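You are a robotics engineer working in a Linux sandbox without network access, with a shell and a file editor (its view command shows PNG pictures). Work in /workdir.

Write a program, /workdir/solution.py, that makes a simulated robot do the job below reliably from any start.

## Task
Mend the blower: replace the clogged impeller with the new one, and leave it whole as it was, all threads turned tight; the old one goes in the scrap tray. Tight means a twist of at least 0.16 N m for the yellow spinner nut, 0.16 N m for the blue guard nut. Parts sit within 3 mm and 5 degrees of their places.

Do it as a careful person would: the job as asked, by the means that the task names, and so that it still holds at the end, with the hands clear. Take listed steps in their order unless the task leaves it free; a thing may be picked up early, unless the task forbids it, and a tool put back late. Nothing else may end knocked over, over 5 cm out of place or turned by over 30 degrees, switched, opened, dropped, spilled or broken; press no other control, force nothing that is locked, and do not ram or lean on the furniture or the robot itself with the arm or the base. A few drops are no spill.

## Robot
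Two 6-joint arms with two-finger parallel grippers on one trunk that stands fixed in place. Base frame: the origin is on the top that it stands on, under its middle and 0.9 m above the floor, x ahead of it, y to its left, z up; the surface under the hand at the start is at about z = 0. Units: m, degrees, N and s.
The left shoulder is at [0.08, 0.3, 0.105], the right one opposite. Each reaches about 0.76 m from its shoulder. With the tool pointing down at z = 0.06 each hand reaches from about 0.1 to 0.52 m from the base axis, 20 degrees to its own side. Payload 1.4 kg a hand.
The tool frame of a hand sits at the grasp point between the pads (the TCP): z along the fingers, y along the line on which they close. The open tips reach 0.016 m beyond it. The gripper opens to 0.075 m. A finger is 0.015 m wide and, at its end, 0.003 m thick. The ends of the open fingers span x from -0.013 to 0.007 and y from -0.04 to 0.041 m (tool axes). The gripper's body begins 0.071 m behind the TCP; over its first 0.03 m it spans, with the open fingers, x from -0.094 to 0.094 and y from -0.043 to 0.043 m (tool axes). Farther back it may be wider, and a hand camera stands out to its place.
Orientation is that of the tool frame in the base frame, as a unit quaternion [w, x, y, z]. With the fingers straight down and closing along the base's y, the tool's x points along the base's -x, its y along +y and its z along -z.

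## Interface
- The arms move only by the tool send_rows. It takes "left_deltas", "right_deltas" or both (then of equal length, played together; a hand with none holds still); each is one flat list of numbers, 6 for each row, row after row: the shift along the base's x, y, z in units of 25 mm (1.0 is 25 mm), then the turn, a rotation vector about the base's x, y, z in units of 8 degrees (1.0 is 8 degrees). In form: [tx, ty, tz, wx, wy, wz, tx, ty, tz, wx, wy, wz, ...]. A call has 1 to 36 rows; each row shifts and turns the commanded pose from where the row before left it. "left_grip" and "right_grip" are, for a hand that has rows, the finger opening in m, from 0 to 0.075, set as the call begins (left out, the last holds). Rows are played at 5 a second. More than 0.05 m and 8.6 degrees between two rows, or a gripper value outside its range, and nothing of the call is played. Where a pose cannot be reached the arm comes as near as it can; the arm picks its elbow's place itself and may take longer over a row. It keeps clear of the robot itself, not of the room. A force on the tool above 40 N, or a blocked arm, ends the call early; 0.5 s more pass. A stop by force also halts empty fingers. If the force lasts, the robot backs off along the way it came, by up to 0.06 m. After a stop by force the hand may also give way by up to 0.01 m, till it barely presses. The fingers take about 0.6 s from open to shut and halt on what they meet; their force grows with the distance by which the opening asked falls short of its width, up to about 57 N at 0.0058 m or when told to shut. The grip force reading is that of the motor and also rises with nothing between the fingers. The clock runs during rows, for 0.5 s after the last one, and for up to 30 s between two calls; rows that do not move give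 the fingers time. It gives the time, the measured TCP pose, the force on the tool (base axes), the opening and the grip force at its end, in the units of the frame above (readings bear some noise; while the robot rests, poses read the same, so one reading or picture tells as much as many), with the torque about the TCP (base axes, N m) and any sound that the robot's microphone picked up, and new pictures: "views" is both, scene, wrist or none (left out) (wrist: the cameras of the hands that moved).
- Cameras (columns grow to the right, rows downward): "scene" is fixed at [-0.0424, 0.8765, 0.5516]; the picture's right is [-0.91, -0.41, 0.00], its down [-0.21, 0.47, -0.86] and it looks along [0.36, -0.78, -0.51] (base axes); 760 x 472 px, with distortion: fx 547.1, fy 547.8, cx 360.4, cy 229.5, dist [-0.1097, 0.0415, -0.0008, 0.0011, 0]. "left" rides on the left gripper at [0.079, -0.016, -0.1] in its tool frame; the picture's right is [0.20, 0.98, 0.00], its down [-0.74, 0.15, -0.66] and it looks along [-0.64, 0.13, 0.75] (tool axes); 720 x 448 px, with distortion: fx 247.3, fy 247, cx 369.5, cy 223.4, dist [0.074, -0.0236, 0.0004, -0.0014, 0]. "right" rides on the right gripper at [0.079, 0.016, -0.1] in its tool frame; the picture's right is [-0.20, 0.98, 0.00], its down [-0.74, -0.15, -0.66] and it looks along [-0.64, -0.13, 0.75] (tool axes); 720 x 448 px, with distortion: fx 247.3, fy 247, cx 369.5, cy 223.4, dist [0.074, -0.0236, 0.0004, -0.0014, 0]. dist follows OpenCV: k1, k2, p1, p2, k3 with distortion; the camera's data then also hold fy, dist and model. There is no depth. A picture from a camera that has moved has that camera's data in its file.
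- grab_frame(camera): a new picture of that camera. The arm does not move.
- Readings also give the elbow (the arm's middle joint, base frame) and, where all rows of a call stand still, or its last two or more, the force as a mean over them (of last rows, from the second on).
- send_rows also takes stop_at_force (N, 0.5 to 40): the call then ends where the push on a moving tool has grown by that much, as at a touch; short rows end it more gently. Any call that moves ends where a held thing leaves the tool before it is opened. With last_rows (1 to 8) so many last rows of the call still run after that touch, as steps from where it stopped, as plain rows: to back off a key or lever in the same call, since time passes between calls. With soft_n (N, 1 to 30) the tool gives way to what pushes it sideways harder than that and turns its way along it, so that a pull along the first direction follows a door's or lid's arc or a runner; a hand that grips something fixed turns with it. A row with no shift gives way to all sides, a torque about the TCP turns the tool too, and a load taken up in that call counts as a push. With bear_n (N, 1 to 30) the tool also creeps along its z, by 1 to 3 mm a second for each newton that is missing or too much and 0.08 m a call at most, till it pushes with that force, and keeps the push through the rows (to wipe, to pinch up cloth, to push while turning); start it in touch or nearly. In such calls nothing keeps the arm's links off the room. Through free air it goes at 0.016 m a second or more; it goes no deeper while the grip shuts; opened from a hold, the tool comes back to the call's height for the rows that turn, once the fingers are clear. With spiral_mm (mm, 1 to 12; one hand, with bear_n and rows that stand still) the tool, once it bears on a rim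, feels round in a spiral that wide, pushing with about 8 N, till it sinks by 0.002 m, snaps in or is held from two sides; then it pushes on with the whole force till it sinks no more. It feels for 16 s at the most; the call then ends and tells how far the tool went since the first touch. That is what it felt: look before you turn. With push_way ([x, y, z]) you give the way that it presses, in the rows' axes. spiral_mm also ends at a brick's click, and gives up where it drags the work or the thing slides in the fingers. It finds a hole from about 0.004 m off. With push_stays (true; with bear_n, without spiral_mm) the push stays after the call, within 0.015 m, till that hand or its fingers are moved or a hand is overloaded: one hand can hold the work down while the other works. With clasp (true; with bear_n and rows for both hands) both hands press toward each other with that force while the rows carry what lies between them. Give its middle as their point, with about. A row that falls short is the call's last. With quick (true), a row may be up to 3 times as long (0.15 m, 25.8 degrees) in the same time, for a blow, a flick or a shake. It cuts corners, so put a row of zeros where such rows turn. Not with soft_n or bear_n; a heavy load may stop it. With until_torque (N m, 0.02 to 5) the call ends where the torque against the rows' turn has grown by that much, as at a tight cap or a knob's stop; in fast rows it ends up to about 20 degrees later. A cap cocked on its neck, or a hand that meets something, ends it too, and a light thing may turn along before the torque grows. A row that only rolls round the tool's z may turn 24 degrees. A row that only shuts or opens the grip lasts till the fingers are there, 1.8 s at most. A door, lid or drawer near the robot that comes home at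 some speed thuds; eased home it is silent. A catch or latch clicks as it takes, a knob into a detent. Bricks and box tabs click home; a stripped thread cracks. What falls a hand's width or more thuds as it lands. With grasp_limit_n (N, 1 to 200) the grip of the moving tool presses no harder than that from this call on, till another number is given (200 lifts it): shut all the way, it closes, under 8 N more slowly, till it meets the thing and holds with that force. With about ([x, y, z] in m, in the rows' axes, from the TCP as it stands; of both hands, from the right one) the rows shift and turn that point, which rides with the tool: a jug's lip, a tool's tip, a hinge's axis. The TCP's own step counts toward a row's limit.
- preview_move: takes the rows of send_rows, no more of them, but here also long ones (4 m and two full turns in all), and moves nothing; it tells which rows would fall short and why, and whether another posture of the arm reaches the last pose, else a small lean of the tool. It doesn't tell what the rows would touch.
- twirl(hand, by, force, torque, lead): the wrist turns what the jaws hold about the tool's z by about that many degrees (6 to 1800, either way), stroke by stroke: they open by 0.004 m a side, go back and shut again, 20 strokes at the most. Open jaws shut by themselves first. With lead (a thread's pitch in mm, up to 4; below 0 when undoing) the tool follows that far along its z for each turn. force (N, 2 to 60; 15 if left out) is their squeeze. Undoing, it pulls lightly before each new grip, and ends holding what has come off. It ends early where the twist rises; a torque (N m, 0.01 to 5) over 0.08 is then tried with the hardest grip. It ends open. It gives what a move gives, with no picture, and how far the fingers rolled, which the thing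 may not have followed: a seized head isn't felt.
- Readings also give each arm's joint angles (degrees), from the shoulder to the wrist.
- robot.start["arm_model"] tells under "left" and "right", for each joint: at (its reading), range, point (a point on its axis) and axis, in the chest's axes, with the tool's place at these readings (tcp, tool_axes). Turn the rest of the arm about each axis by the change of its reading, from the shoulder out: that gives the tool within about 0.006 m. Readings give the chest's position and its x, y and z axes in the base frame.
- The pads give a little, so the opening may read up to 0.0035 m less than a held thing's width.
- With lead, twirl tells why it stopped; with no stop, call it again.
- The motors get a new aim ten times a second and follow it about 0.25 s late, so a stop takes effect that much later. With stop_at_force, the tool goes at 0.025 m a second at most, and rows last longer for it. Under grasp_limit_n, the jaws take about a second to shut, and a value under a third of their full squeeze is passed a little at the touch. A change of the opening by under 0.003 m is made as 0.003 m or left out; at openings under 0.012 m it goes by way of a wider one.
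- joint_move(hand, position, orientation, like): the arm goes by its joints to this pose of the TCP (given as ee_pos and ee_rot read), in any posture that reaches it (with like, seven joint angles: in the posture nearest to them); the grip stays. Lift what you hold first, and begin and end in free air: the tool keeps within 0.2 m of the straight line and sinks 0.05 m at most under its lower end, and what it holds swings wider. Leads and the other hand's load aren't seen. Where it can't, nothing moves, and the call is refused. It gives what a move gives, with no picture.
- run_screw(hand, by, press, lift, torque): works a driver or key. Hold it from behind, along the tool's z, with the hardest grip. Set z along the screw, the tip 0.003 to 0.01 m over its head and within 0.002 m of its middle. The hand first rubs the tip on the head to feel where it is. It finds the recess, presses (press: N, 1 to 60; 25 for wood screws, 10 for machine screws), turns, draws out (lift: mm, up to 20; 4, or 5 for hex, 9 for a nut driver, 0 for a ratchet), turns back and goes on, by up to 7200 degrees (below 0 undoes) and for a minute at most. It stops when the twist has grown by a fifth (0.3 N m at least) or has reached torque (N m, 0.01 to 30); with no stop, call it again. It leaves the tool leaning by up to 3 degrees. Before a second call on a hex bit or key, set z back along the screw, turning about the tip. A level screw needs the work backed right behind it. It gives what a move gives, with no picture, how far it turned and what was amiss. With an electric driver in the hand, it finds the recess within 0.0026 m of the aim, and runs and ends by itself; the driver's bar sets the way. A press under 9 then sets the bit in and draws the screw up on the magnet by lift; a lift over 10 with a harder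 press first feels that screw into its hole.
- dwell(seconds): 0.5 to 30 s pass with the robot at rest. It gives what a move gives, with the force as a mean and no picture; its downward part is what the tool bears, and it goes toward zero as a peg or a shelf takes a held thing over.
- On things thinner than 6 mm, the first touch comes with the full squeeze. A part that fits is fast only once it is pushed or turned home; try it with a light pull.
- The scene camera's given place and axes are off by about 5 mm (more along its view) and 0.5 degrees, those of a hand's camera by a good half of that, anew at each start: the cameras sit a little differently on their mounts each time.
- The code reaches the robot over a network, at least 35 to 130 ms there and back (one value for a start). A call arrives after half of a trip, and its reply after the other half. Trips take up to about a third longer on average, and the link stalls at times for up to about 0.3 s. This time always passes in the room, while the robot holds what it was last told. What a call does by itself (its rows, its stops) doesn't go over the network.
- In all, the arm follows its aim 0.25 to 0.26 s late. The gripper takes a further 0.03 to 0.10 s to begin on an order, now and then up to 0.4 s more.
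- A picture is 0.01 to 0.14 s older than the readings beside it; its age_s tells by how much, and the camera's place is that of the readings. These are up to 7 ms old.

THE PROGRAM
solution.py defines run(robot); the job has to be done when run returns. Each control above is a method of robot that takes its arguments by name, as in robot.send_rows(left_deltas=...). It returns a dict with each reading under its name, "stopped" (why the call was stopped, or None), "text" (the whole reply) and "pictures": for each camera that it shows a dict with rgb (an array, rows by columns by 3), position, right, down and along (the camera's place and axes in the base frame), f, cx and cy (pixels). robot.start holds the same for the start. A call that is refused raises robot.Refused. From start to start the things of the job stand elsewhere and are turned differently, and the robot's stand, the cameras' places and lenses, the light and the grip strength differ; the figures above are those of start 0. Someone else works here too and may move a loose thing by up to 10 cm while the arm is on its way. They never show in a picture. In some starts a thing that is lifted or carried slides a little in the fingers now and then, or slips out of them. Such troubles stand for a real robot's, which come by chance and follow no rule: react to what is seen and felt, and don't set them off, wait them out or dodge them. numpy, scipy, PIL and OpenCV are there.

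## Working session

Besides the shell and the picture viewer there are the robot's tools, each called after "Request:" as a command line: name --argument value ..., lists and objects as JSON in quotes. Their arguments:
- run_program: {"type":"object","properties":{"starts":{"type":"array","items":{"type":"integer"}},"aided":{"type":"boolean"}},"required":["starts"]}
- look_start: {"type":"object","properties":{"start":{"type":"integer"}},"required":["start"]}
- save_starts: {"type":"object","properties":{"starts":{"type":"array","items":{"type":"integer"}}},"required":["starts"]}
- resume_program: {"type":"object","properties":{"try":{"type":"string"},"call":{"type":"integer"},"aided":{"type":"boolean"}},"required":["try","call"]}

Start 0 reads:
clock: 0.0
left_ee_pos: [0.3983, 0.2976, 0.1337]
left_ee_rot: [0.001, -0.001, 1.0, -0.002]
left_wrist_force: [-1.2, -0.2, 0.2]
left_moment: [0.02, 0.0, 0.0]
left_gripper_width: 0.0751
left_gripper_force: 0.0
left_joint angles: [0.3, 25.0, 0.0, 72.0, 83.0, 89.8, 0.4]
left_elbow: [0.1919, 0.2992, 0.3439]
right_ee_pos: [0.397, -0.2978, 0.131]
right_ee_rot: [-0.002, 0.001, 1.0, 0.001]
right_wrist_force: [-0.4, 0.4, 0.2]
right_moment: [-0.01, 0.01, 0.0]
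right_gripper_width: 0.0751
right_gripper_force: 0.0
right_joint angles: [0.2, 24.9, 0.0, 72.8, 82.6, 89.9, 0.3]
right_elbow: [0.1911, -0.2991, 0.3441]
chest position: [0.0001, 0.0001, 0.105]
chest axes: [[1.0, 0.0, 0.0], [0.0, 1.0, 0.0], [0.0, 0.0, 1.0]]
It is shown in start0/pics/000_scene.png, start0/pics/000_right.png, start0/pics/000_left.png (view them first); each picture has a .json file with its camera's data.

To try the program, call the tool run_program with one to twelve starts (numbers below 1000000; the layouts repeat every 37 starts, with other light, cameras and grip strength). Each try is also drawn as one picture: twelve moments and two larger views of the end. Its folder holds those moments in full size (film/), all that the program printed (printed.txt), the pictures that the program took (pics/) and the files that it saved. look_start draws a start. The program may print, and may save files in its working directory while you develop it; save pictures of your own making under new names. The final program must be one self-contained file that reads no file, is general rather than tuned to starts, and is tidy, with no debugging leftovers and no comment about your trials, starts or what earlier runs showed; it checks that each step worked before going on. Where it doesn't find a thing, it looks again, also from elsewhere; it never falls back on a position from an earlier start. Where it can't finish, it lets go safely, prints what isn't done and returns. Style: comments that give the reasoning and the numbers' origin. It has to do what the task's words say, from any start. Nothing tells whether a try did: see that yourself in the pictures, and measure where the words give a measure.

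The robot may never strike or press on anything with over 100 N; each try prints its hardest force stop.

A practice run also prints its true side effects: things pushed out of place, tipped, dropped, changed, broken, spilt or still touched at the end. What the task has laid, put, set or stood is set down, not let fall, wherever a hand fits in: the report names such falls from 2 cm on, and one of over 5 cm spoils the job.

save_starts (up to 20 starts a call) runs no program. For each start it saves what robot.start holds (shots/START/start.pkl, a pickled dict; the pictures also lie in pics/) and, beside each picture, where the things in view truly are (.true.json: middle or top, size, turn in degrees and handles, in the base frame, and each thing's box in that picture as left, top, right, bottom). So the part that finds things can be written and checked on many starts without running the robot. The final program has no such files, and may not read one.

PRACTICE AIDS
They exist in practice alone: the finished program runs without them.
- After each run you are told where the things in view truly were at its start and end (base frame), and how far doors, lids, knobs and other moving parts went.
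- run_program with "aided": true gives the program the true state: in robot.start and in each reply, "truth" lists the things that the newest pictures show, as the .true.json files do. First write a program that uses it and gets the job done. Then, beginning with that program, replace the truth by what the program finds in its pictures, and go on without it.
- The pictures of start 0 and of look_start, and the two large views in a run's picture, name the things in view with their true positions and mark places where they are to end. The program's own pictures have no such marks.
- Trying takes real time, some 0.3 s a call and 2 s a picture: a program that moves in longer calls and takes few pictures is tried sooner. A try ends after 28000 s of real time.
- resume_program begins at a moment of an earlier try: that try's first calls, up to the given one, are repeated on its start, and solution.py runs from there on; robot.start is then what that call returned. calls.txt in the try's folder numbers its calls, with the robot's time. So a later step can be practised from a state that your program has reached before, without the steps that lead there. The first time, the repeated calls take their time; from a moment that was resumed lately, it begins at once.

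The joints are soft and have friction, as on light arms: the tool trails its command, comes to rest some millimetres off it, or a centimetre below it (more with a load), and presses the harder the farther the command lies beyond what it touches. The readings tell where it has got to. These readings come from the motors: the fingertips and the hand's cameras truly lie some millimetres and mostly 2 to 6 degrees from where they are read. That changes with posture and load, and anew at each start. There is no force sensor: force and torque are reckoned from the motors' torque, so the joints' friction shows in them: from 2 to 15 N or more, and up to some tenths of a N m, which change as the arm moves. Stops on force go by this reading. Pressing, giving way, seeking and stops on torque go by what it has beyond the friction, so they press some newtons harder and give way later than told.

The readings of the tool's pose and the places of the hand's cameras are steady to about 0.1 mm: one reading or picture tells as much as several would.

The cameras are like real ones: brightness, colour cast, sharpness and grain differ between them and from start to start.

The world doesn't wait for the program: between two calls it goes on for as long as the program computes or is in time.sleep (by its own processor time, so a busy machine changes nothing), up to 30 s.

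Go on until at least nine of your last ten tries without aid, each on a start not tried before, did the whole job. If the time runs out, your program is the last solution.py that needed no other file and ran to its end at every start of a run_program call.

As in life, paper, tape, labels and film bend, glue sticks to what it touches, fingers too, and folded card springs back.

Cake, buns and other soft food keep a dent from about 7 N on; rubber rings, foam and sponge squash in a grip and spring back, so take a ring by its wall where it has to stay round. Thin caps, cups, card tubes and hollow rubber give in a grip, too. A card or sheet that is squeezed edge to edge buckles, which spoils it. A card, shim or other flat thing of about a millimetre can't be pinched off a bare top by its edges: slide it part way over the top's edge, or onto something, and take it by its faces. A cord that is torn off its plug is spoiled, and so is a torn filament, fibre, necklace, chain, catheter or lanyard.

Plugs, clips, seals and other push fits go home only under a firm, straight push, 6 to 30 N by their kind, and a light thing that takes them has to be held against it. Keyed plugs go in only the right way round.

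```bash
cd /workdir; ls -laR . | head -50; cat start0/pics/*.json; nproc; free -g; python3 -c "import cv2, scipy, numpy; print(cv2.__version__, scipy.__version__, numpy.__version__)"; pip list 2>/dev/null
```

```text
.:
total 16
drwxr-xr-x  4 agent agent 4096 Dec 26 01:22 .
drwxr-xr-x 22 root  root  4096 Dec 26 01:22 ..
drwxr-xr-x  2 agent agent 4096 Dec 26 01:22 pics
drwxr-xr-x  3 agent agent 4096 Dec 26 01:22 start0

./pics:
total 8
drwxr-xr-x 2 agent agent 4096 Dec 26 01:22 .
drwxr-xr-x 4 agent agent 4096 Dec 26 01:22 ..

./start0:
total 12
drwxr-xr-x 3 agent agent 4096 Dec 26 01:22 .
drwxr-xr-x 4 agent agent 4096 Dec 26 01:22 ..
drwxr-xr-x 2 agent agent 4096 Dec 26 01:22 pics

./start0/pics:
total 1500
drwxr-xr-x 2 agent agent   4096 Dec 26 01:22 .
drwxr-xr-x 3 agent agent   4096 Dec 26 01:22 ..
-rw-r--r-- 1 agent agent    276 Jan  1  1970 000_left.json
-rw-r--r-- 1 agent agent 515675 Jan  1  1970 000_left.png
-rw-r--r-- 1 agent agent    277 Jan  1  1970 000_right.json
-rw-r--r-- 1 agent agent 461091 Jan  1  1970 000_right.png
-rw-r--r-- 1 agent agent    278 Jan  1  1970 000_scene.json
-rw-r--r-- 1 agent agent 535106 Jan  1  1970 000_scene.png
{"position": [0.3196, 0.2816, 0.2325], "right": [-0.2048, 0.9788, -0.0046], "down": [0.7376, 0.1574, 0.6567], "along": [0.6434, 0.131, -0.7542], "f": 247.3, "cx": 369.5, "cy": 223.4, "fy": 247.0, "dist": [0.074, -0.0236, 0.0004, -0.0014, 0], "model": "radial", "age_s": 0.029}{"position": [0.3191, -0.2821, 0.2317], "right": [0.2037, 0.979, 0.0007], "down": [0.7413, -0.1548, 0.6531], "along": [0.6396, -0.1325, -0.7572], "f": 247.3, "cx": 369.5, "cy": 223.4, "fy": 247.0, "dist": [0.074, -0.0236, 0.0004, -0.0014, 0], "model": "radial", "age_s": 0.037}{"position": [-0.0424, 0.8765, 0.5516], "right": [-0.9102, -0.4142, 0.0], "down":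 [-0.2129, 0.4679, -0.8578], "along": [0.3553, -0.7807, -0.514], "f": 547.1, "cx": 360.4, "cy": 229.5, "fy": 547.8, "dist": [-0.1097, 0.0415, -0.0008, 0.0011, 0], "model": "radial", "age_s": 0.047}2
               total        used        free      shared  buff/cache   available
Mem:               3           0           3           0           0           3
Swap:              0           0           0
4.12.0 1.16.1 2.3.5
```

View /workdir/start0/pics/000_scene.png

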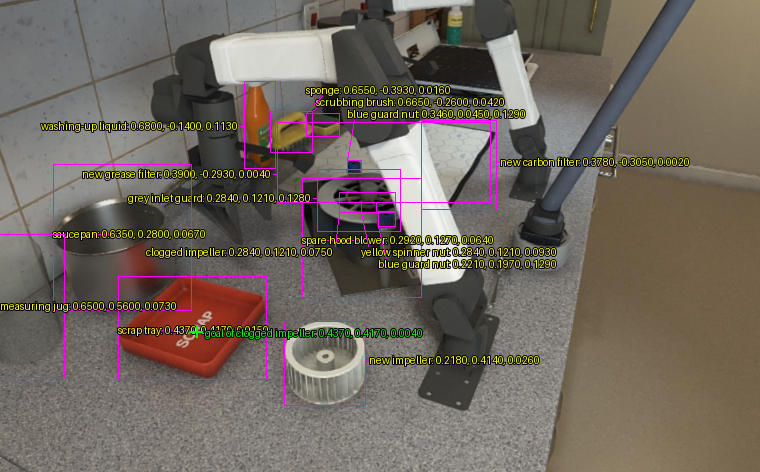

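View /workdir/start0/pics/000_right.png

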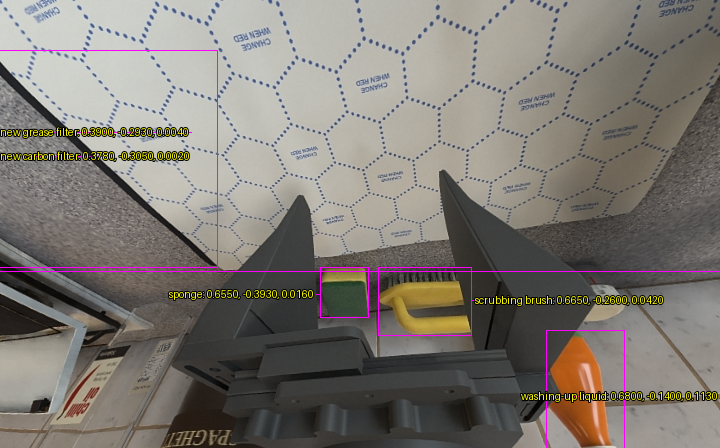

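View /workdir/start0/pics/000_left.png

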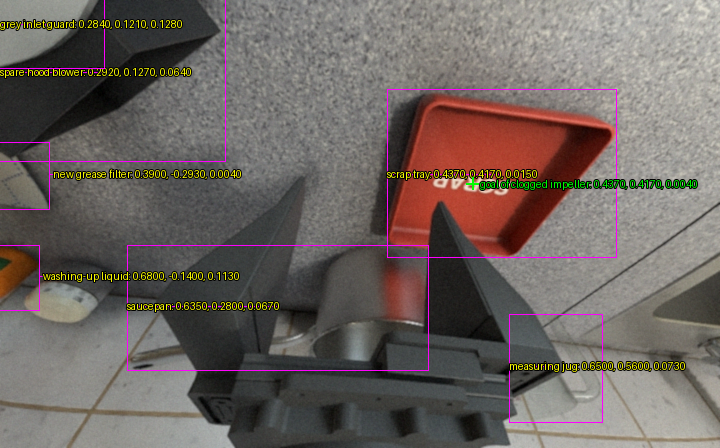

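Request:
save_starts --starts '[0,1,2,3,4,5,6,7,8,9,10,11,12,13,14,15,16,17,18,19]'

```text
shots/0: start.pkl, pics/000_scene.true.json, pics/000_right.true.json, pics/000_left.true.json
shots/1: start.pkl, pics/000_scene.true.json, pics/000_right.true.json, pics/000_left.true.json
shots/2: start.pkl, pics/000_scene.true.json, pics/000_right.true.json, pics/000_left.true.json
shots/3: start.pkl, pics/000_scene.true.json, pics/000_right.true.json, pics/000_left.true.json
shots/4: start.pkl, pics/000_scene.true.json, pics/000_right.true.json, pics/000_left.true.json
shots/5: start.pkl, pics/000_scene.true.json, pics/000_right.true.json, pics/000_left.true.json
shots/6: start.pkl, pics/000_scene.true.json, pics/000_right.true.json, pics/000_left.true.json
shots/7: start.pkl, pics/000_scene.true.json, pics/000_right.true.json, pics/000_left.true.json
shots/8: start.pkl, pics/000_scene.true.json, pics/000_right.true.json, pics/000_left.true.json
shots/9: start.pkl, pics/000_scene.true.json, pics/000_right.true.json, pics/000_left.true.json
shots/10: start.pkl, pics/000_scene.true.json, pics/000_right.true.json, pics/000_left.true.json
shots/11: start.pkl, pics/000_scene.true.json, pics/000_right.true.json, pics/000_left.true.json
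shots/12: start.pkl, pics/000_scene.true.json, pics/000_right.true.json, pics/000_left.true.json
shots/13: start.pkl, pics/000_scene.true.json, pics/000_right.true.json, pics/000_left.true.json
shots/14: start.pkl, pics/000_scene.true.json, pics/000_right.true.json, pics/000_left.true.json
shots/15: start.pkl, pics/000_scene.true.json, pics/000_right.true.json, pics/000_left.true.json
shots/16: start.pkl, pics/000_scene.true.json, pics/000_right.true.json, pics/000_left.true.json
shots/17: start.pkl, pics/000_scene.true.json, pics/000_right.true.json, pics/000_left.true.json
shots/18: start.pkl, pics/000_scene.true.json, pics/000_right.true.json, pics/000_left.true.json
shots/19: start.pkl, pics/000_scene.true.json, pics/000_right.true.json, pics/000_left.true.json
```

Request:
look_start --start 1

```text
clock: 0.0
left_ee_pos: [0.3997, 0.2977, 0.1145]
left_ee_rot: [0.003, -0.001, 1.0, -0.002]
left_wrist_force: [-1.0, 0.9, -0.5]
left_moment: [-0.02, -0.01, 0.02]
left_gripper_width: 0.075
left_gripper_force: 0.2
left_joint angles: [0.2, 24.7, 0.0, 76.8, 78.2, 89.8, 0.3]
left_elbow: [0.19, 0.2988, 0.345]
right_ee_pos: [0.3984, -0.298, 0.1308]
right_ee_rot: [0.0, 0.001, 1.0, 0.002]
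right_wrist_force: [-0.8, 0.1, -0.4]
right_moment: [-0.05, -0.03, 0.01]
right_gripper_width: 0.075
right_gripper_force: 0.1
right_joint angles: [0.2, 24.9, 0.0, 72.8, 82.3, 89.8, 0.3]
right_elbow: [0.191, -0.2988, 0.344]
chest position: [0.0001, 0.0, 0.1049]
chest axes: [[1.0, 0.0, 0.0], [0.0, 1.0, 0.0], [0.0, 0.0, 1.0]]
pictures: runs/002_start1/pics/000_scene.png, runs/002_start1/pics/000_right.png, runs/002_start1/pics/000_left.png
```

```bash
cd /workdir; ls shots/0 shots/0/pics; cat shots/0/pics/000_scene.true.json; python3 -c "
import pickle
s=pickle.load(open('shots/0/start.pkl','rb'))
for k,v in s.items():
    if k=='pictures':
        for c,p in v.items(): print(c,{a:(b.shape if a=='rgb' else b) for a,b in p.items()})
    else: print(k,':',v)
"
```

```text
shots/0:
pics
start.pkl

shots/0/pics:
000_left.json
000_left.png
000_left.true.json
000_right.json
000_right.png
000_right.true.json
000_scene.json
000_scene.png
000_scene.true.json
{"time_s": 0.0, "things": [{"name": "spare hood blower", "centre": [0.292, 0.127, 0.064], "size": [0.22, 0.179, 0.128], "yaw": -51.0, "tilt": 0, "foot_top_z": [0.0, 0.128], "box": [302, 178, 421, 297]}, {"name": "new impeller", "centre": [0.218, 0.414, 0.026], "size": [0.104, 0.104, 0.052], "yaw": 67.0, "tilt": 0, "foot_top_z": [0.0, 0.052], "box": [284, 321, 365, 405]}, {"name": "grey inlet guard", "centre": [0.284, 0.121, 0.128], "size": [0.22, 0.174, 0.024], "yaw": -51.0, "tilt": 0, "foot_top_z": [0.116, 0.14], "box": [317, 169, 400, 231]}, {"name": "yellow spinner nut", "centre": [0.284, 0.121, 0.093], "size": [0.026, 0.026, 0.016], "yaw": -51.0, "tilt": 0, "foot_top_z": [0.085, 0.101], "box": [361, 202, 376, 212]}, {"name": "blue guard nut", "centre": [0.221, 0.197, 0.129], "size": [0.026, 0.026, 0.016], "yaw": -51.0, "tilt":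 0, "foot_top_z": [0.121, 0.137], "box": [378, 211, 395, 226]}, {"name": "blue guard nut", "centre": [0.346, 0.045, 0.129], "size": [0.026, 0.026, 0.016], "yaw": -51.0, "tilt": 0, "foot_top_z": [0.121, 0.137], "box": [347, 160, 361, 173]}, {"name": "clogged impeller", "centre": [0.284, 0.121, 0.075], "size": [0.104, 0.104, 0.052], "yaw": -51.0, "tilt": 0, "foot_top_z": [0.049, 0.101], "box": [339, 192, 395, 212]}, {"name": "scrap tray", "top": [0.437, 0.417, 0.004], "size": [0.154, 0.154], "yaw": -86.0}, {"name": "new grease filter", "centre": [0.39, -0.293, 0.004], "corners": [[0.569, -0.555, 0.005], [0.569, -0.032, 0.005], [0.212, -0.033, 0.005], [0.212, -0.555, 0.005]], "top_z": 0.007, "own_corners": [[0.212, -0.033, 0.005], [0.212, -0.555, 0.005], [0.569, -0.555, 0.005], [0.569, -0.032, 0.005]], "lies_open": 1.0, "box": [277, 122, 490, 202]}, {"name": "new carbon filter", "centre": [0.378, -0.305, 0.002], "corners": [[0.557, -0.567, 0.002], [0.558, -0.044, 0.002], [0.199, -0.045, 0.002], [0.2, -0.567, 0.002]], "top_z": 0.003, "own_corners": [[0.199, -0.045, 0.002], [0.2, -0.567, 0.002], [0.557, -0.567, 0.002], [0.558, -0.044, 0.002]], "lies_open": 1.0, "box": [421, 120, 496, 209]}, {"name": "scrap tray", "centre": [0.437, 0.417, 0.015], "size": [0.16, 0.16, 0.03], "yaw": -86.0, "tilt": 0, "foot_top_z": [0.0, 0.03], "box": [118, 276, 266, 379]}, {"name": "saucepan", "centre": [0.635, 0.28, 0.067], "size": [0.345, 0.18, 0.133], "yaw": -90.0, "tilt": 0, "foot_top_z": [0.0, 0.133], "handles": [[0.635, 0.17, 0.116]], "box": [53, 164, 191, 310]}, {"name": "scrubbing brush", "centre": [0.665, -0.26, 0.042], "size": [0.163, 0.063, 0.084], "yaw": -95.0, "tilt": 0, "foot_top_z": [0.0, 0.084], "handles": [[0.666, -0.25, 0.075]], "box": [270, 111, 312, 152]}, {"name": "sponge",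 "centre": [0.655, -0.393, 0.016], "corners": [[0.704, -0.371, 0.003], [0.616, -0.356, 0.003], [0.606, -0.415, 0.017], [0.694, -0.43, 0.029]], "top_z": 0.032, "box": [306, 113, 339, 136]}, {"name": "washing-up liquid", "centre": [0.68, -0.14, 0.113], "size": [0.078, 0.05, 0.225], "yaw": -80.0, "tilt": 0, "foot_top_z": [0.0, 0.225], "box": [244, 81, 275, 168]}, {"name": "measuring jug", "centre": [0.65, 0.56, 0.073], "size": [0.173, 0.12, 0.145], "yaw": 110.0, "tilt": 0, "foot_top_z": [0.0, 0.145], "handles": [[0.623, 0.636, 0.08]], "box": [-45, 234, 64, 377]}]}stopped : None
text : clock: 0.0
left_ee_pos: [0.3983, 0.2976, 0.1337]
left_ee_rot: [0.001, -0.001, 1.0, -0.002]
left_wrist_force: [-1.2, -0.2, 0.2]
left_moment: [0.02, 0.0, 0.0]
left_gripper_width: 0.0751
left_gripper_force: 0.0
left_joint angles: [0.3, 25.0, 0.0, 72.0, 83.0, 89.8, 0.4]
left_elbow: [0.1919, 0.2992, 0.3439]
right_ee_pos: [0.397, -0.2978, 0.131]
right_ee_rot: [-0.002, 0.001, 1.0, 0.001]
right_wrist_force: [-0.4, 0.4, 0.2]
right_moment: [-0.01, 0.01, 0.0]
right_gripper_width: 0.0751
right_gripper_force: 0.0
right_joint angles: [0.2, 24.9, 0.0, 72.8, 82.6, 89.9, 0.3]
right_elbow: [0.1911, -0.2991, 0.3441]
chest position: [0.0001, 0.0001, 0.105]
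chest axes: [[1.0, 0.0, 0.0], [0.0, 1.0, 0.0], [0.0, 0.0, 1.0]]
clock : 0.0
left_ee_pos : [0.3983, 0.2976, 0.1337]
left_ee_rot : [0.001, -0.001, 1.0, -0.002]
left_wrist_force : [-1.2, -0.2, 0.2]
left_moment : [0.02, 0.0, 0.0]
left_gripper_width : 0.0751
left_gripper_force : 0.0
left_joint angles : [0.3, 25.0, 0.0, 72.0, 83.0, 89.8, 0.4]
left_elbow : [0.1919, 0.2992, 0.3439]
right_ee_pos : [0.397, -0.2978, 0.131]
right_ee_rot : [-0.002, 0.001, 1.0, 0.001]
right_wrist_force : [-0.4, 0.4, 0.2]
right_moment : [-0.01, 0.01, 0.0]
right_gripper_width : 0.0751
right_gripper_force : 0.0
right_joint angles : [0.2, 24.9, 0.0, 72.8, 82.6, 89.9, 0.3]
right_elbow : [0.1911, -0.2991, 0.3441]
chest position : [0.0001, 0.0001, 0.105]
chest axes : [[1.0, 0.0, 0.0], [0.0, 1.0, 0.0], [0.0, 0.0, 1.0]]
scene {'position': array([-0.0424,  0.8765,  0.5516]), 'right': array([-0.9102, -0.4142,  0.    ]), 'down': array([-0.2129,  0.4679, -0.8578]), 'along': array([ 0.3553, -0.7807, -0.514 ]), 'f': 547.1, 'cx': 360.4, 'cy': 229.5, 'fy': 547.8, 'dist': array([-0.1097,  0.0415, -0.0008,  0.0011,  0.    ]), 'model': 'radial', 'age_s': 0.047, 'rgb': (472, 760, 3)}
right {'position': array([ 0.3191, -0.2821,  0.2317]), 'right': array([2.037e-01, 9.790e-01, 7.000e-04]), 'down': array([ 0.7413, -0.1548,  0.6531]), 'along': array([ 0.6396, -0.1325, -0.7572]), 'f': 247.3, 'cx': 369.5, 'cy': 223.4, 'fy': 247.0, 'dist': array([ 0.074 , -0.0236,  0.0004, -0.0014,  0.    ]), 'model': 'radial', 'age_s': 0.037, 'rgb': (448, 720, 3)}
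left {'position': array([0.3196, 0.2816, 0.2325]), 'right': array([-0.2048,  0.9788, -0.0046]), 'down': array([0.7376, 0.1574, 0.6567]), 'along': array([ 0.6434,  0.131 , -0.7542]), 'f': 247.3, 'cx': 369.5, 'cy': 223.4, 'fy': 247.0, 'dist': array([ 0.074 , -0.0236,  0.0004, -0.0014,  0.    ]), 'model': 'radial', 'age_s': 0.029, 'rgb': (448, 720, 3)}
arm_model : {'left': {'at': [0.28, 25.02, 0.0, 71.97, 82.95, 89.78, 0.36], 'range': [[-148.0, 173.0], [-88.0, 118.0], [0.0, 0.0], [2.0, 175.0], [-88.0, 88.0], [2.0, 178.0], [-118.0, 118.0]], 'point': [[0.06, 0.3, -0.0409], [0.08, 0.2999, 0.0], [0.08, 0.2999, 0.0], [0.1916, 0.2993, 0.2393], [0.4421, 0.2981, 0.269], [0.4817, 0.298, 0.1951], [0.4422, 0.298, 0.1597]], 'axis': [[0.0, 0.0, -1.0], [0.0048, 1.0, 0.0], [0.0, 0.0, 0.0], [0.0048, 1.0, 0.0], [0.0048, 1.0, 0.0], [1.0, -0.0048, 0.001], [-0.001, 0.0039, 1.0]], 'slides': [False, False, False, False, False, False, False], 'tcp': [0.3984, 0.2974, 0.0287], 'tool_axes': [[-1.0, -0.0015, -0.001], [-0.0015, 1.0, -0.0039], [0.001, -0.0039, -1.0]]}, 'right': {'at': [0.25, 24.9, 0.0, 72.77, 82.56, 89.87, 0.32], 'range': [[-148.0, 173.0], [-88.0, 118.0], [0.0, 0.0], [2.0, 175.0], [-88.0, 88.0], [2.0, 178.0], [-118.0, 118.0]], 'point': [[0.06, -0.3, -0.0409], [0.08, -0.2999, 0.0], [0.08, -0.2999, 0.0], [0.1912, -0.2994, 0.2395], [0.442, -0.2983, 0.2663], [0.4812, -0.2982, 0.1921], [0.4415, -0.2983, 0.157]], 'axis': [[0.0, 0.0, 1.0], [-0.0043, 1.0, 0.0], [0.0, 0.0, 0.0], [-0.0043, 1.0, 0.0], [-0.0043, 1.0, 0.0], [-1.0, -0.0043, 0.004], [-0.004, 0.0023, -1.0]], 'slides': [False, False, False, False, False, False, False], 'tcp': [0.397, -0.2979, 0.0261], 'tool_axes': [[-1.0, 0.0012, 0.004], [0.0012, 1.0, 0.0023], [-0.004, 0.0023, -1.0]]}}
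```

Request:
save_starts --starts '[20,21,22,23,24,25,26,27,28,29,30,31,32,33,34,35,36,37,38,39]'

```text
shots/20: start.pkl, pics/000_scene.true.json, pics/000_right.true.json, pics/000_left.true.json
shots/21: start.pkl, pics/000_scene.true.json, pics/000_right.true.json, pics/000_left.true.json
shots/22: start.pkl, pics/000_scene.true.json, pics/000_right.true.json, pics/000_left.true.json
shots/23: start.pkl, pics/000_scene.true.json, pics/000_right.true.json, pics/000_left.true.json
shots/24: start.pkl, pics/000_scene.true.json, pics/000_right.true.json, pics/000_left.true.json
shots/25: start.pkl, pics/000_scene.true.json, pics/000_right.true.json, pics/000_left.true.json
shots/26: start.pkl, pics/000_scene.true.json, pics/000_right.true.json, pics/000_left.true.json
shots/27: start.pkl, pics/000_scene.true.json, pics/000_right.true.json, pics/000_left.true.json
shots/28: start.pkl, pics/000_scene.true.json, pics/000_right.true.json, pics/000_left.true.json
shots/29: start.pkl, pics/000_scene.true.json, pics/000_right.true.json, pics/000_left.true.json
shots/30: start.pkl, pics/000_scene.true.json, pics/000_right.true.json, pics/000_left.true.json
shots/31: start.pkl, pics/000_scene.true.json, pics/000_right.true.json, pics/000_left.true.json
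shots/32: start.pkl, pics/000_scene.true.json, pics/000_right.true.json, pics/000_left.true.json
shots/33: start.pkl, pics/000_scene.true.json, pics/000_right.true.json, pics/000_left.true.json
shots/34: start.pkl, pics/000_scene.true.json, pics/000_right.true.json, pics/000_left.true.json
shots/35: start.pkl, pics/000_scene.true.json, pics/000_right.true.json, pics/000_left.true.json
shots/36: start.pkl, pics/000_scene.true.json, pics/000_right.true.json, pics/000_left.true.json
shots/37: start.pkl, pics/000_scene.true.json, pics/000_right.true.json, pics/000_left.true.json
shots/38: start.pkl, pics/000_scene.true.json, pics/000_right.true.json, pics/000_left.true.json
shots/39: start.pkl, pics/000_scene.true.json, pics/000_right.true.json, pics/000_left.true.json
```

View /workdir/runs/002_start1/pics/000_scene.png

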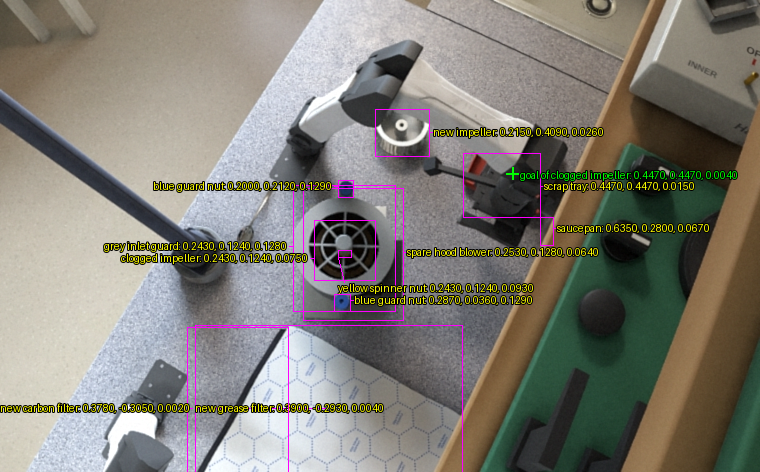

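```bash
cd /workdir; mkdir -p dev; cat > dev/tab.py <<'E'
import json,pickle,numpy as np,cv2
ims=[]
for s in range(40):
    T={}
    for c in ['scene','left','right']:
        for t in json.load(open(f'shots/{s}/pics/000_{c}.true.json'))['things']:
            if 'centre' in t: T.setdefault(t['name'],set()).add(tuple(t['centre'])+(t.get('yaw'),))
    st=pickle.load(open(f'shots/{s}/start.pkl','rb'))
    p=st['pictures']['scene']
    print(s,'cam',p['position'],p['rgb'].shape[:2],st['pictures']['left']['rgb'].shape[:2],st['pictures']['left']['f'], st['left_ee_pos'])
    print('   ',{k[:12]:v for k,v in T.items() if k in('grey inlet guard','new impeller','scrap tray','blue guard nut')})
    if s==0: allk=set(T)
    print('    others', {k:v for k,v in T.items() if k not in allk})
    im=cv2.resize(p['rgb'][...,::-1],(500,310)); cv2.putText(im,str(s),(5,25),0,1,(0,255,255),2); ims.append(im)
for k in range(0,40,20):
    cv2.imwrite(f'dev/scenes{k}.jpg',np.vstack([np.hstack(ims[k+i*4:k+i*4+4]) for i in range(5)]))
E
python3 dev/tab.py
```

```text
0 cam [-0.0424  0.8765  0.5516] (472, 760) (448, 720) 247.3 [0.3983, 0.2976, 0.1337]
    {'new impeller': {(0.218, 0.414, 0.026, 67.0)}, 'grey inlet g': {(0.284, 0.121, 0.128, -51.0)}, 'blue guard n': {(0.221, 0.197, 0.129, -51.0), (0.346, 0.045, 0.129, -51.0)}, 'scrap tray': {(0.437, 0.417, 0.015, -86.0)}}
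    others {}
1 cam [ 0.3827 -0.0818  1.0962] (472, 760) (448, 720) 247.3 [0.3997, 0.2977, 0.1145]
    {'new impeller': {(0.215, 0.409, 0.026, -31.0)}, 'grey inlet g': {(0.243, 0.124, 0.128, -64.0)}, 'blue guard n': {(0.2, 0.212, 0.129, -64.0), (0.287, 0.036, 0.129, -64.0)}, 'scrap tray': {(0.447, 0.447, 0.015, -88.0)}}
    others {}
2 cam [ 0.2018 -0.7248  0.511 ] (472, 760) (448, 720) 247.3 [0.3978, 0.298, 0.1316]
    {'new impeller': {(0.152, 0.094, 0.026, -113.0)}, 'grey inlet g': {(0.3, -0.121, 0.128, -111.0)}, 'blue guard n': {(0.336, -0.03, 0.129, -111.0), (0.264, -0.212, 0.129, -111.0)}, 'scrap tray': {(0.354, 0.166, 0.015, -74.0)}}
    others {'dial': {(0.65, -0.35, 0.048, None)}, 'kitchen timer': {(0.65, -0.35, 0.017, -90.0)}}
3 cam [0.1192 0.9261 0.5608] (472, 760) (448, 720) 247.3 [0.3876, 0.2197, 0.149]
    {'new impeller': {(0.231, 0.398, 0.026, 117.0)}, 'grey inlet g': {(0.334, 0.14, 0.128, -125.0)}, 'blue guard n': {(0.391, 0.22, 0.129, -125.0), (0.278, 0.06, 0.129, -125.0)}, 'scrap tray': {(0.43, 0.445, 0.015, -87.0)}}
    others {'dial': {(0.7, -0.05, 0.048, None)}}
4 cam [ 0.2524 -0.7553  0.4453] (472, 760) (448, 720) 247.3 [0.3987, 0.2978, 0.1282]
    {'new impeller': {(0.172, 0.172, 0.026, -178.0)}, 'grey inlet g': {(0.262, -0.119, 0.128, -87.0)}, 'blue guard n': {(0.258, -0.022, 0.129, -87.0), (0.267, -0.217, 0.129, -87.0)}, 'scrap tray': {(0.389, 0.187, 0.015, -86.0)}}
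    others {'dial': {(0.65, -0.3, 0.048, None)}, 'kitchen timer': {(0.65, -0.3, 0.017, -90.0)}}
5 cam [ 0.1747 -0.2916  0.9611] (472, 760) (448, 720) 247.3 [0.3992, 0.2978, 0.118]
    {'new impeller': {(0.246, 0.205, 0.026, 18.0)}, 'grey inlet g': {(0.245, -0.09, 0.128, -109.0)}, 'blue guard n': {(0.214, -0.183, 0.129, -109.0), (0.277, 0.003, 0.129, -109.0)}, 'scrap tray': {(0.431, 0.202, 0.015, -102.0)}}
    others {'dial': {(0.7, -0.3, 0.048, None)}, 'kitchen timer': {(0.7, -0.3, 0.017, -90.0)}}
6 cam [0.1043 0.1308 0.9802] (472, 760) (448, 720) 247.3 [0.3978, 0.2979, 0.1336]
    {'new impeller': {(0.152, 0.16, 0.026, -113.0)}, 'grey inlet g': {(0.285, -0.118, 0.128, -83.0)}, 'blue guard n': {(0.273, -0.021, 0.129, -83.0), (0.297, -0.215, 0.129, -83.0)}, 'scrap tray': {(0.354, 0.126, 0.015, -98.0)}}
    others {'dial': {(0.65, -0.3, 0.048, None)}, 'kitchen timer': {(0.65, -0.3, 0.017, -90.0)}}
7 cam [ 0.4219 -0.0195  1.0795] (472, 760) (448, 720) 247.3 [0.3998, 0.2978, 0.1142]
    {'new impeller': {(0.203, 0.352, 0.026, 85.0)}, 'grey inlet g': {(0.25, 0.13, 0.128, -68.0)}, 'blue guard n': {(0.287, 0.039, 0.129, -68.0), (0.213, 0.22, 0.129, -68.0)}, 'scrap tray': {(0.438, 0.393, 0.015, -86.0)}}
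    others {}
8 cam [ 0.2877 -0.0229  1.0087] (472, 760) (448, 720) 247.3 [0.3985, 0.2979, 0.1314]
    {'new impeller': {(0.204, 0.211, 0.026, -43.0)}, 'grey inlet g': {(0.196, -0.098, 0.128, -102.0)}, 'blue guard n': {(0.176, -0.193, 0.129, -102.0), (0.216, -0.002, 0.129, -102.0)}, 'scrap tray': {(0.39, 0.17, 0.015, -99.0)}}
    others {'dial': {(0.7, -0.3, 0.048, None)}, 'kitchen timer': {(0.7, -0.3, 0.017, -90.0)}}
9 cam [0.4455 0.1686 1.1008] (472, 760) (448, 720) 247.3 [0.3069, 0.2978, 0.1357]
    {'new impeller': {(0.202, 0.432, 0.026, 168.0)}, 'grey inlet g': {(0.38, 0.159, 0.128, -111.0)}, 'blue guard n': {(0.415, 0.251, 0.129, -111.0), (0.344, 0.068, 0.129, -111.0)}, 'scrap tray': {(0.417, 0.443, 0.015, -91.0)}}
    others {'teaspoon': {(0.05, 0.12, 0.007, -86.0)}}
10 cam [0.2684 1.0484 0.6405] (472, 760) (448, 720) 247.3 [0.3989, 0.2976, 0.1226]
    {'new impeller': {(0.187, 0.105, 0.026, 83.0)}, 'grey inlet g': {(0.337, -0.123, 0.128, -78.0)}, 'blue guard n': {(0.358, -0.219, 0.129, -78.0), (0.317, -0.027, 0.129, -78.0)}, 'scrap tray': {(0.366, 0.123, 0.015, -89.0)}}
    others {'dial': {(0.65, -0.3, 0.048, None)}, 'kitchen timer': {(0.65, -0.3, 0.017, -90.0)}}
11 cam [ 0.0987 -0.0108  0.9934] (472, 760) (448, 720) 247.3 [0.3976, 0.298, 0.1318]
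    {'new impeller': {(0.151, 0.14, 0.026, -127.0)}, 'grey inlet g': {(0.328, -0.108, 0.128, -48.0)}, 'blue guard n': {(0.262, -0.035, 0.129, -48.0), (0.393, -0.181, 0.129, -48.0)}, 'scrap tray': {(0.364, 0.201, 0.015, -96.0)}}
    others {'dial': {(0.65, -0.3, 0.048, None)}, 'kitchen timer': {(0.65, -0.3, 0.017, -90.0)}}
12 cam [0.4247 0.9068 0.4666] (472, 760) (448, 720) 247.3 [0.397, 0.2975, 0.132]
    {'new impeller': {(0.198, 0.411, 0.026, 80.0)}, 'grey inlet g': {(0.253, 0.116, 0.128, -68.0)}, 'blue guard n': {(0.216, 0.207, 0.129, -68.0), (0.29, 0.026, 0.129, -68.0)}, 'scrap tray': {(0.42, 0.355, 0.015, -89.0)}}
    others {}
13 cam [-0.5308  0.4465  0.5726] (472, 760) (448, 720) 247.3 [0.3989, 0.2972, 0.1252]
    {'new impeller': {(0.239, 0.38, 0.026, -171.0)}, 'grey inlet g': {(0.206, 0.119, 0.128, -107.0)}, 'blue guard n': {(0.177, 0.026, 0.129, -107.0), (0.236, 0.213, 0.129, -107.0)}, 'scrap tray': {(0.414, 0.467, 0.015, -82.0)}}
    others {}
14 cam [-0.3598  0.7589  0.5649] (472, 760) (448, 720) 247.3 [0.3983, 0.298, 0.1329]
    {'new impeller': {(0.183, 0.444, 0.026, 165.0)}, 'grey inlet g': {(0.226, 0.117, 0.128, -23.0)}, 'blue guard n': {(0.135, 0.155, 0.129, -23.0), (0.316, 0.08, 0.129, -23.0)}, 'scrap tray': {(0.397, 0.457, 0.015, -22.0)}}
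    others {}
15 cam [-0.0791  0.6751  0.4763] (472, 760) (448, 720) 247.3 [0.4, 0.2978, 0.117]
    {'new impeller': {(0.183, 0.065, 0.026, 34.0)}, 'grey inlet g': {(0.245, -0.156, 0.128, -96.0)}, 'blue guard n': {(0.255, -0.058, 0.129, -96.0), (0.234, -0.253, 0.129, -96.0)}, 'scrap tray': {(0.383, 0.107, 0.015, -76.0)}}
    others {'dial': {(0.65, -0.35, 0.048, None)}, 'kitchen timer': {(0.65, -0.35, 0.017, -90.0)}}
16 cam [-0.1062  0.6956  0.4722] (472, 760) (448, 720) 247.3 [0.3989, 0.2979, 0.1247]
    {'new impeller': {(0.158, 0.112, 0.026, -57.0)}, 'grey inlet g': {(0.203, -0.097, 0.128, -88.0)}, 'blue guard n': {(0.206, -0.195, 0.129, -88.0), (0.199, 0.001, 0.129, -88.0)}, 'scrap tray': {(0.383, 0.164, 0.015, -84.0)}}
    others {'dial': {(0.65, -0.3, 0.048, None)}, 'kitchen timer': {(0.65, -0.3, 0.017, -90.0)}}
17 cam [-0.0136  0.0628  0.981 ] (472, 760) (448, 720) 247.3 [0.3989, 0.2978, 0.1246]
    {'new impeller': {(0.131, 0.147, 0.026, -43.0)}, 'grey inlet g': {(0.252, -0.09, 0.128, -119.0)}, 'blue guard n': {(0.204, -0.175, 0.129, -119.0), (0.3, -0.004, 0.129, -119.0)}, 'scrap tray': {(0.342, 0.191, 0.015, -90.0)}}
    others {'dial': {(0.65, -0.3, 0.048, None)}, 'kitchen timer': {(0.65, -0.3, 0.017, -90.0)}}
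18 cam [-0.0707  0.9751  0.5115] (472, 760) (448, 720) 247.3 [0.3982, 0.2975, 0.1334]
    {'new impeller': {(0.157, 0.515, 0.026, 116.0)}, 'grey inlet g': {(0.289, 0.203, 0.128, -63.0)}, 'blue guard n': {(0.244, 0.291, 0.129, -63.0), (0.333, 0.116, 0.129, -63.0)}, 'scrap tray': {(0.359, 0.508, 0.015, -89.0)}}
    others {}
19 cam [-0.3839 -0.5205  0.4165] (472, 760) (448, 720) 247.3 [0.3973, 0.2978, 0.1317]
    {'new impeller': {(0.157, 0.163, 0.026, 87.0)}, 'grey inlet g': {(0.219, -0.077, 0.128, -87.0)}, 'blue guard n': {(0.224, -0.175, 0.129, -87.0), (0.214, 0.021, 0.129, -87.0)}, 'scrap tray': {(0.341, 0.228, 0.015, -62.0)}}
    others {'dial': {(0.65, -0.3, 0.048, None)}, 'kitchen timer': {(0.65, -0.3, 0.017, -90.0)}}
20 cam [-0.1516  0.6091  0.4871] (472, 760) (448, 720) 247.3 [0.3971, 0.2979, 0.1314]
    {'new impeller': {(0.16, 0.14, 0.026, -152.0)}, 'grey inlet g': {(0.354, -0.121, 0.128, -90.0)}, 'blue guard n': {(0.354, -0.219, 0.129, -90.0), (0.354, -0.023, 0.129, -90.0)}, 'scrap tray': {(0.331, 0.194, 0.015, -93.0)}}
    others {'dial': {(0.65, -0.3, 0.048, None)}, 'kitchen timer': {(0.65, -0.3, 0.017, -90.0)}}
21 cam [ 0.2243 -0.7775  0.4103] (472, 760) (448, 720) 247.3 [0.3976, 0.2975, 0.1181]
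    {'new impeller': {(0.159, 0.145, 0.026, 11.0)}, 'grey inlet g': {(0.318, -0.132, 0.128, -55.0)}, 'blue guard n': {(0.263, -0.051, 0.129, -55.0), (0.374, -0.213, 0.129, -55.0)}, 'scrap tray': {(0.343, 0.139, 0.015, -110.0)}}
    others {'dial': {(0.65, -0.3, 0.048, None)}, 'kitchen timer': {(0.65, -0.3, 0.017, -90.0)}}
22 cam [ 0.102  -0.7501  0.3559] (472, 760) (448, 720) 247.3 [0.3981, 0.2975, 0.1338]
    {'new impeller': {(0.174, 0.056, 0.026, -18.0)}, 'grey inlet g': {(0.321, -0.167, 0.128, -84.0)}, 'blue guard n': {(0.311, -0.069, 0.129, -84.0), (0.331, -0.264, 0.129, -84.0)}, 'scrap tray': {(0.368, 0.107, 0.015, -110.0)}}
    others {'dial': {(0.65, -0.35, 0.048, None)}, 'kitchen timer': {(0.65, -0.35, 0.017, -90.0)}}
23 cam [0.0864 0.1502 0.9304] (472, 760) (448, 720) 247.3 [0.3994, 0.2981, 0.1195]
    {'new impeller': {(0.207, 0.143, 0.026, -142.0)}, 'grey inlet g': {(0.378, -0.127, 0.128, -101.0)}, 'blue guard n': {(0.397, -0.031, 0.129, -101.0), (0.359, -0.223, 0.129, -101.0)}, 'scrap tray': {(0.402, 0.128, 0.015, -116.0)}}
    others {'dial': {(0.7, -0.3, 0.048, None)}, 'kitchen timer': {(0.7, -0.3, 0.017, -90.0)}}
24 cam [ 0.197  -0.2989  0.9716] (472, 760) (448, 720) 247.3 [0.397, 0.2978, 0.1322]
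    {'new impeller': {(0.177, 0.181, 0.026, -169.0)}, 'grey inlet g': {(0.182, -0.082, 0.128, -89.0)}, 'blue guard n': {(0.181, 0.016, 0.129, -89.0), (0.184, -0.18, 0.129, -89.0)}, 'scrap tray': {(0.369, 0.222, 0.015, -98.0)}}
    others {'dial': {(0.65, -0.3, 0.048, None)}, 'kitchen timer': {(0.65, -0.3, 0.017, -90.0)}}
25 cam [-0.5338  0.3476  0.5603] (472, 760) (448, 720) 247.3 [0.3065, 0.2979, 0.1313]
    {'new impeller': {(0.213, 0.453, 0.026, -56.0)}, 'grey inlet g': {(0.24, 0.109, 0.128, -91.0)}, 'blue guard n': {(0.238, 0.011, 0.129, -91.0), (0.241, 0.207, 0.129, -91.0)}, 'scrap tray': {(0.401, 0.418, 0.015, -78.0)}}
    others {'teaspoon': {(0.05, 0.12, 0.007, -86.0)}}
26 cam [ 0.3541 -0.7177  0.5291] (472, 760) (448, 720) 247.3 [0.3983, 0.2977, 0.1315]
    {'new impeller': {(0.158, 0.161, 0.026, 103.0)}, 'grey inlet g': {(0.311, -0.077, 0.128, -73.0)}, 'blue guard n': {(0.34, -0.171, 0.129, -73.0), (0.283, 0.017, 0.129, -73.0)}, 'scrap tray': {(0.379, 0.194, 0.015, -94.0)}}
    others {'dial': {(0.65, -0.3, 0.048, None)}, 'kitchen timer': {(0.65, -0.3, 0.017, -90.0)}}
27 cam [-0.0231  0.231   1.0645] (472, 760) (448, 720) 247.3 [0.3967, 0.2982, 0.1318]
    {'new impeller': {(0.204, 0.46, 0.026, 45.0)}, 'grey inlet g': {(0.384, 0.124, 0.128, -116.0)}, 'blue guard n': {(0.341, 0.036, 0.129, -116.0), (0.427, 0.212, 0.129, -116.0)}, 'scrap tray': {(0.387, 0.482, 0.015, -100.0)}}
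    others {}
28 cam [ 0.1225 -1.0834  0.5612] (472, 760) (448, 720) 247.3 [0.3984, 0.298, 0.1316]
    {'new impeller': {(0.18, 0.17, 0.026, 132.0)}, 'grey inlet g': {(0.293, -0.126, 0.128, -48.0)}, 'blue guard n': {(0.359, -0.198, 0.129, -48.0), (0.227, -0.053, 0.129, -48.0)}, 'scrap tray': {(0.381, 0.154, 0.015, -64.0)}}
    others {'dial': {(0.7, -0.3, 0.048, None)}, 'kitchen timer': {(0.7, -0.3, 0.017, -90.0)}}
29 cam [ 0.34   -0.2813  0.9401] (472, 760) (448, 720) 247.3 [0.3982, 0.2979, 0.1339]
    {'new impeller': {(0.177, 0.179, 0.026, -80.0)}, 'grey inlet g': {(0.256, -0.101, 0.128, -100.0)}, 'blue guard n': {(0.273, -0.004, 0.129, -100.0), (0.239, -0.197, 0.129, -100.0)}, 'scrap tray': {(0.368, 0.162, 0.015, -68.0)}}
    others {'dial': {(0.65, -0.3, 0.048, None)}, 'kitchen timer': {(0.65, -0.3, 0.017, -90.0)}}
30 cam [ 0.4669 -0.1608  0.9514] (472, 760) (448, 720) 247.3 [0.4003, 0.2975, 0.1166]
    {'new impeller': {(0.212, 0.128, 0.026, -51.0)}, 'grey inlet g': {(0.262, -0.09, 0.128, -86.0)}, 'blue guard n': {(0.269, -0.187, 0.129, -86.0), (0.255, 0.008, 0.129, -86.0)}, 'scrap tray': {(0.41, 0.133, 0.015, -85.0)}}
    others {'dial': {(0.7, -0.3, 0.048, None)}, 'kitchen timer': {(0.7, -0.3, 0.017, -90.0)}}
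31 cam [0.4467 0.9872 0.4704] (472, 760) (448, 720) 247.3 [0.3064, 0.2981, 0.1366]
    {'new impeller': {(0.201, 0.456, 0.026, 19.0)}, 'grey inlet g': {(0.395, 0.154, 0.128, -82.0)}, 'blue guard n': {(0.409, 0.057, 0.129, -82.0), (0.381, 0.251, 0.129, -82.0)}, 'scrap tray': {(0.43, 0.445, 0.015, -80.0)}}
    others {'teaspoon': {(0.05, 0.12, 0.007, -86.0)}}
32 cam [0.2999 0.9829 0.5511] (472, 760) (448, 720) 247.3 [0.4001, 0.2977, 0.115]
    {'new impeller': {(0.209, 0.397, 0.026, 155.0)}, 'grey inlet g': {(0.293, 0.101, 0.128, -80.0)}, 'blue guard n': {(0.311, 0.005, 0.129, -80.0), (0.276, 0.198, 0.129, -80.0)}, 'scrap tray': {(0.41, 0.467, 0.015, -99.0)}}
    others {}
33 cam [0.248 0.736 0.525] (472, 760) (448, 720) 247.3 [0.3971, 0.2976, 0.1325]
    {'new impeller': {(0.134, 0.138, 0.026, -35.0)}, 'grey inlet g': {(0.244, -0.131, 0.128, -78.0)}, 'blue guard n': {(0.265, -0.227, 0.129, -76.0), (0.223, -0.036, 0.129, -78.0)}, 'scrap tray': {(0.344, 0.158, 0.015, -62.0)}}
    others {'dial': {(0.65, -0.3, 0.048, None)}, 'kitchen timer': {(0.65, -0.3, 0.017, -90.0)}}
34 cam [0.3263 0.2728 0.9595] (472, 760) (448, 720) 247.3 [0.399, 0.2979, 0.126]
    {'new impeller': {(0.161, 0.136, 0.026, 157.0)}, 'grey inlet g': {(0.186, -0.155, 0.128, -90.0)}, 'blue guard n': {(0.186, -0.253, 0.129, -90.0), (0.186, -0.057, 0.129, -90.0)}, 'scrap tray': {(0.388, 0.194, 0.015, -90.0)}}
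    others {'dial': {(0.65, -0.3, 0.048, None)}, 'kitchen timer': {(0.65, -0.3, 0.017, -90.0)}}
35 cam [-0.4414  0.5841  0.5719] (472, 760) (448, 720) 247.3 [0.3998, 0.2975, 0.1191]
    {'new impeller': {(0.202, 0.437, 0.026, 121.0)}, 'grey inlet g': {(0.294, 0.12, 0.128, -54.0)}, 'blue guard n': {(0.351, 0.04, 0.129, -54.0), (0.236, 0.2, 0.129, -54.0)}, 'scrap tray': {(0.399, 0.447, 0.015, -73.0)}}
    others {}
36 cam [0.305  0.738  0.4723] (472, 760) (448, 720) 247.3 [0.3984, 0.2977, 0.1328]
    {'new impeller': {(0.177, 0.164, 0.026, 78.0)}, 'grey inlet g': {(0.282, -0.112, 0.128, -144.0)}, 'blue guard n': {(0.202, -0.169, 0.129, -144.0), (0.362, -0.055, 0.129, -144.0)}, 'scrap tray': {(0.379, 0.152, 0.015, -106.0)}}
    others {'dial': {(0.65, -0.35, 0.048, None)}, 'kitchen timer': {(0.65, -0.35, 0.017, -90.0)}}
37 cam [0.2189 0.9619 0.4738] (472, 760) (448, 720) 247.3 [0.398, 0.2977, 0.1337]
    {'new impeller': {(0.218, 0.414, 0.026, 67.0)}, 'grey inlet g': {(0.284, 0.121, 0.128, -51.0)}, 'blue guard n': {(0.221, 0.197, 0.129, -51.0), (0.346, 0.045, 0.129, -51.0)}, 'scrap tray': {(0.437, 0.417, 0.015, -86.0)}}
    others {}
38 cam [-0.4611  0.5559  0.5595] (472, 760) (448, 720) 247.3 [0.3995, 0.2979, 0.1144]
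    {'new impeller': {(0.215, 0.409, 0.026, -31.0)}, 'grey inlet g': {(0.243, 0.124, 0.128, -64.0)}, 'blue guard n': {(0.2, 0.212, 0.129, -64.0), (0.287, 0.036, 0.129, -64.0)}, 'scrap tray': {(0.447, 0.447, 0.015, -88.0)}}
    others {}
39 cam [ 0.2469 -0.7257  0.5127] (472, 760) (448, 720) 247.3 [0.398, 0.2981, 0.1317]
    {'new impeller': {(0.152, 0.094, 0.026, -113.0)}, 'grey inlet g': {(0.3, -0.121, 0.128, -111.0)}, 'blue guard n': {(0.336, -0.03, 0.129, -111.0), (0.264, -0.212, 0.129, -111.0)}, 'scrap tray': {(0.354, 0.166, 0.015, -74.0)}}
    others {'dial': {(0.65, -0.35, 0.048, None)}, 'kitchen timer': {(0.65, -0.35, 0.017, -90.0)}}
```

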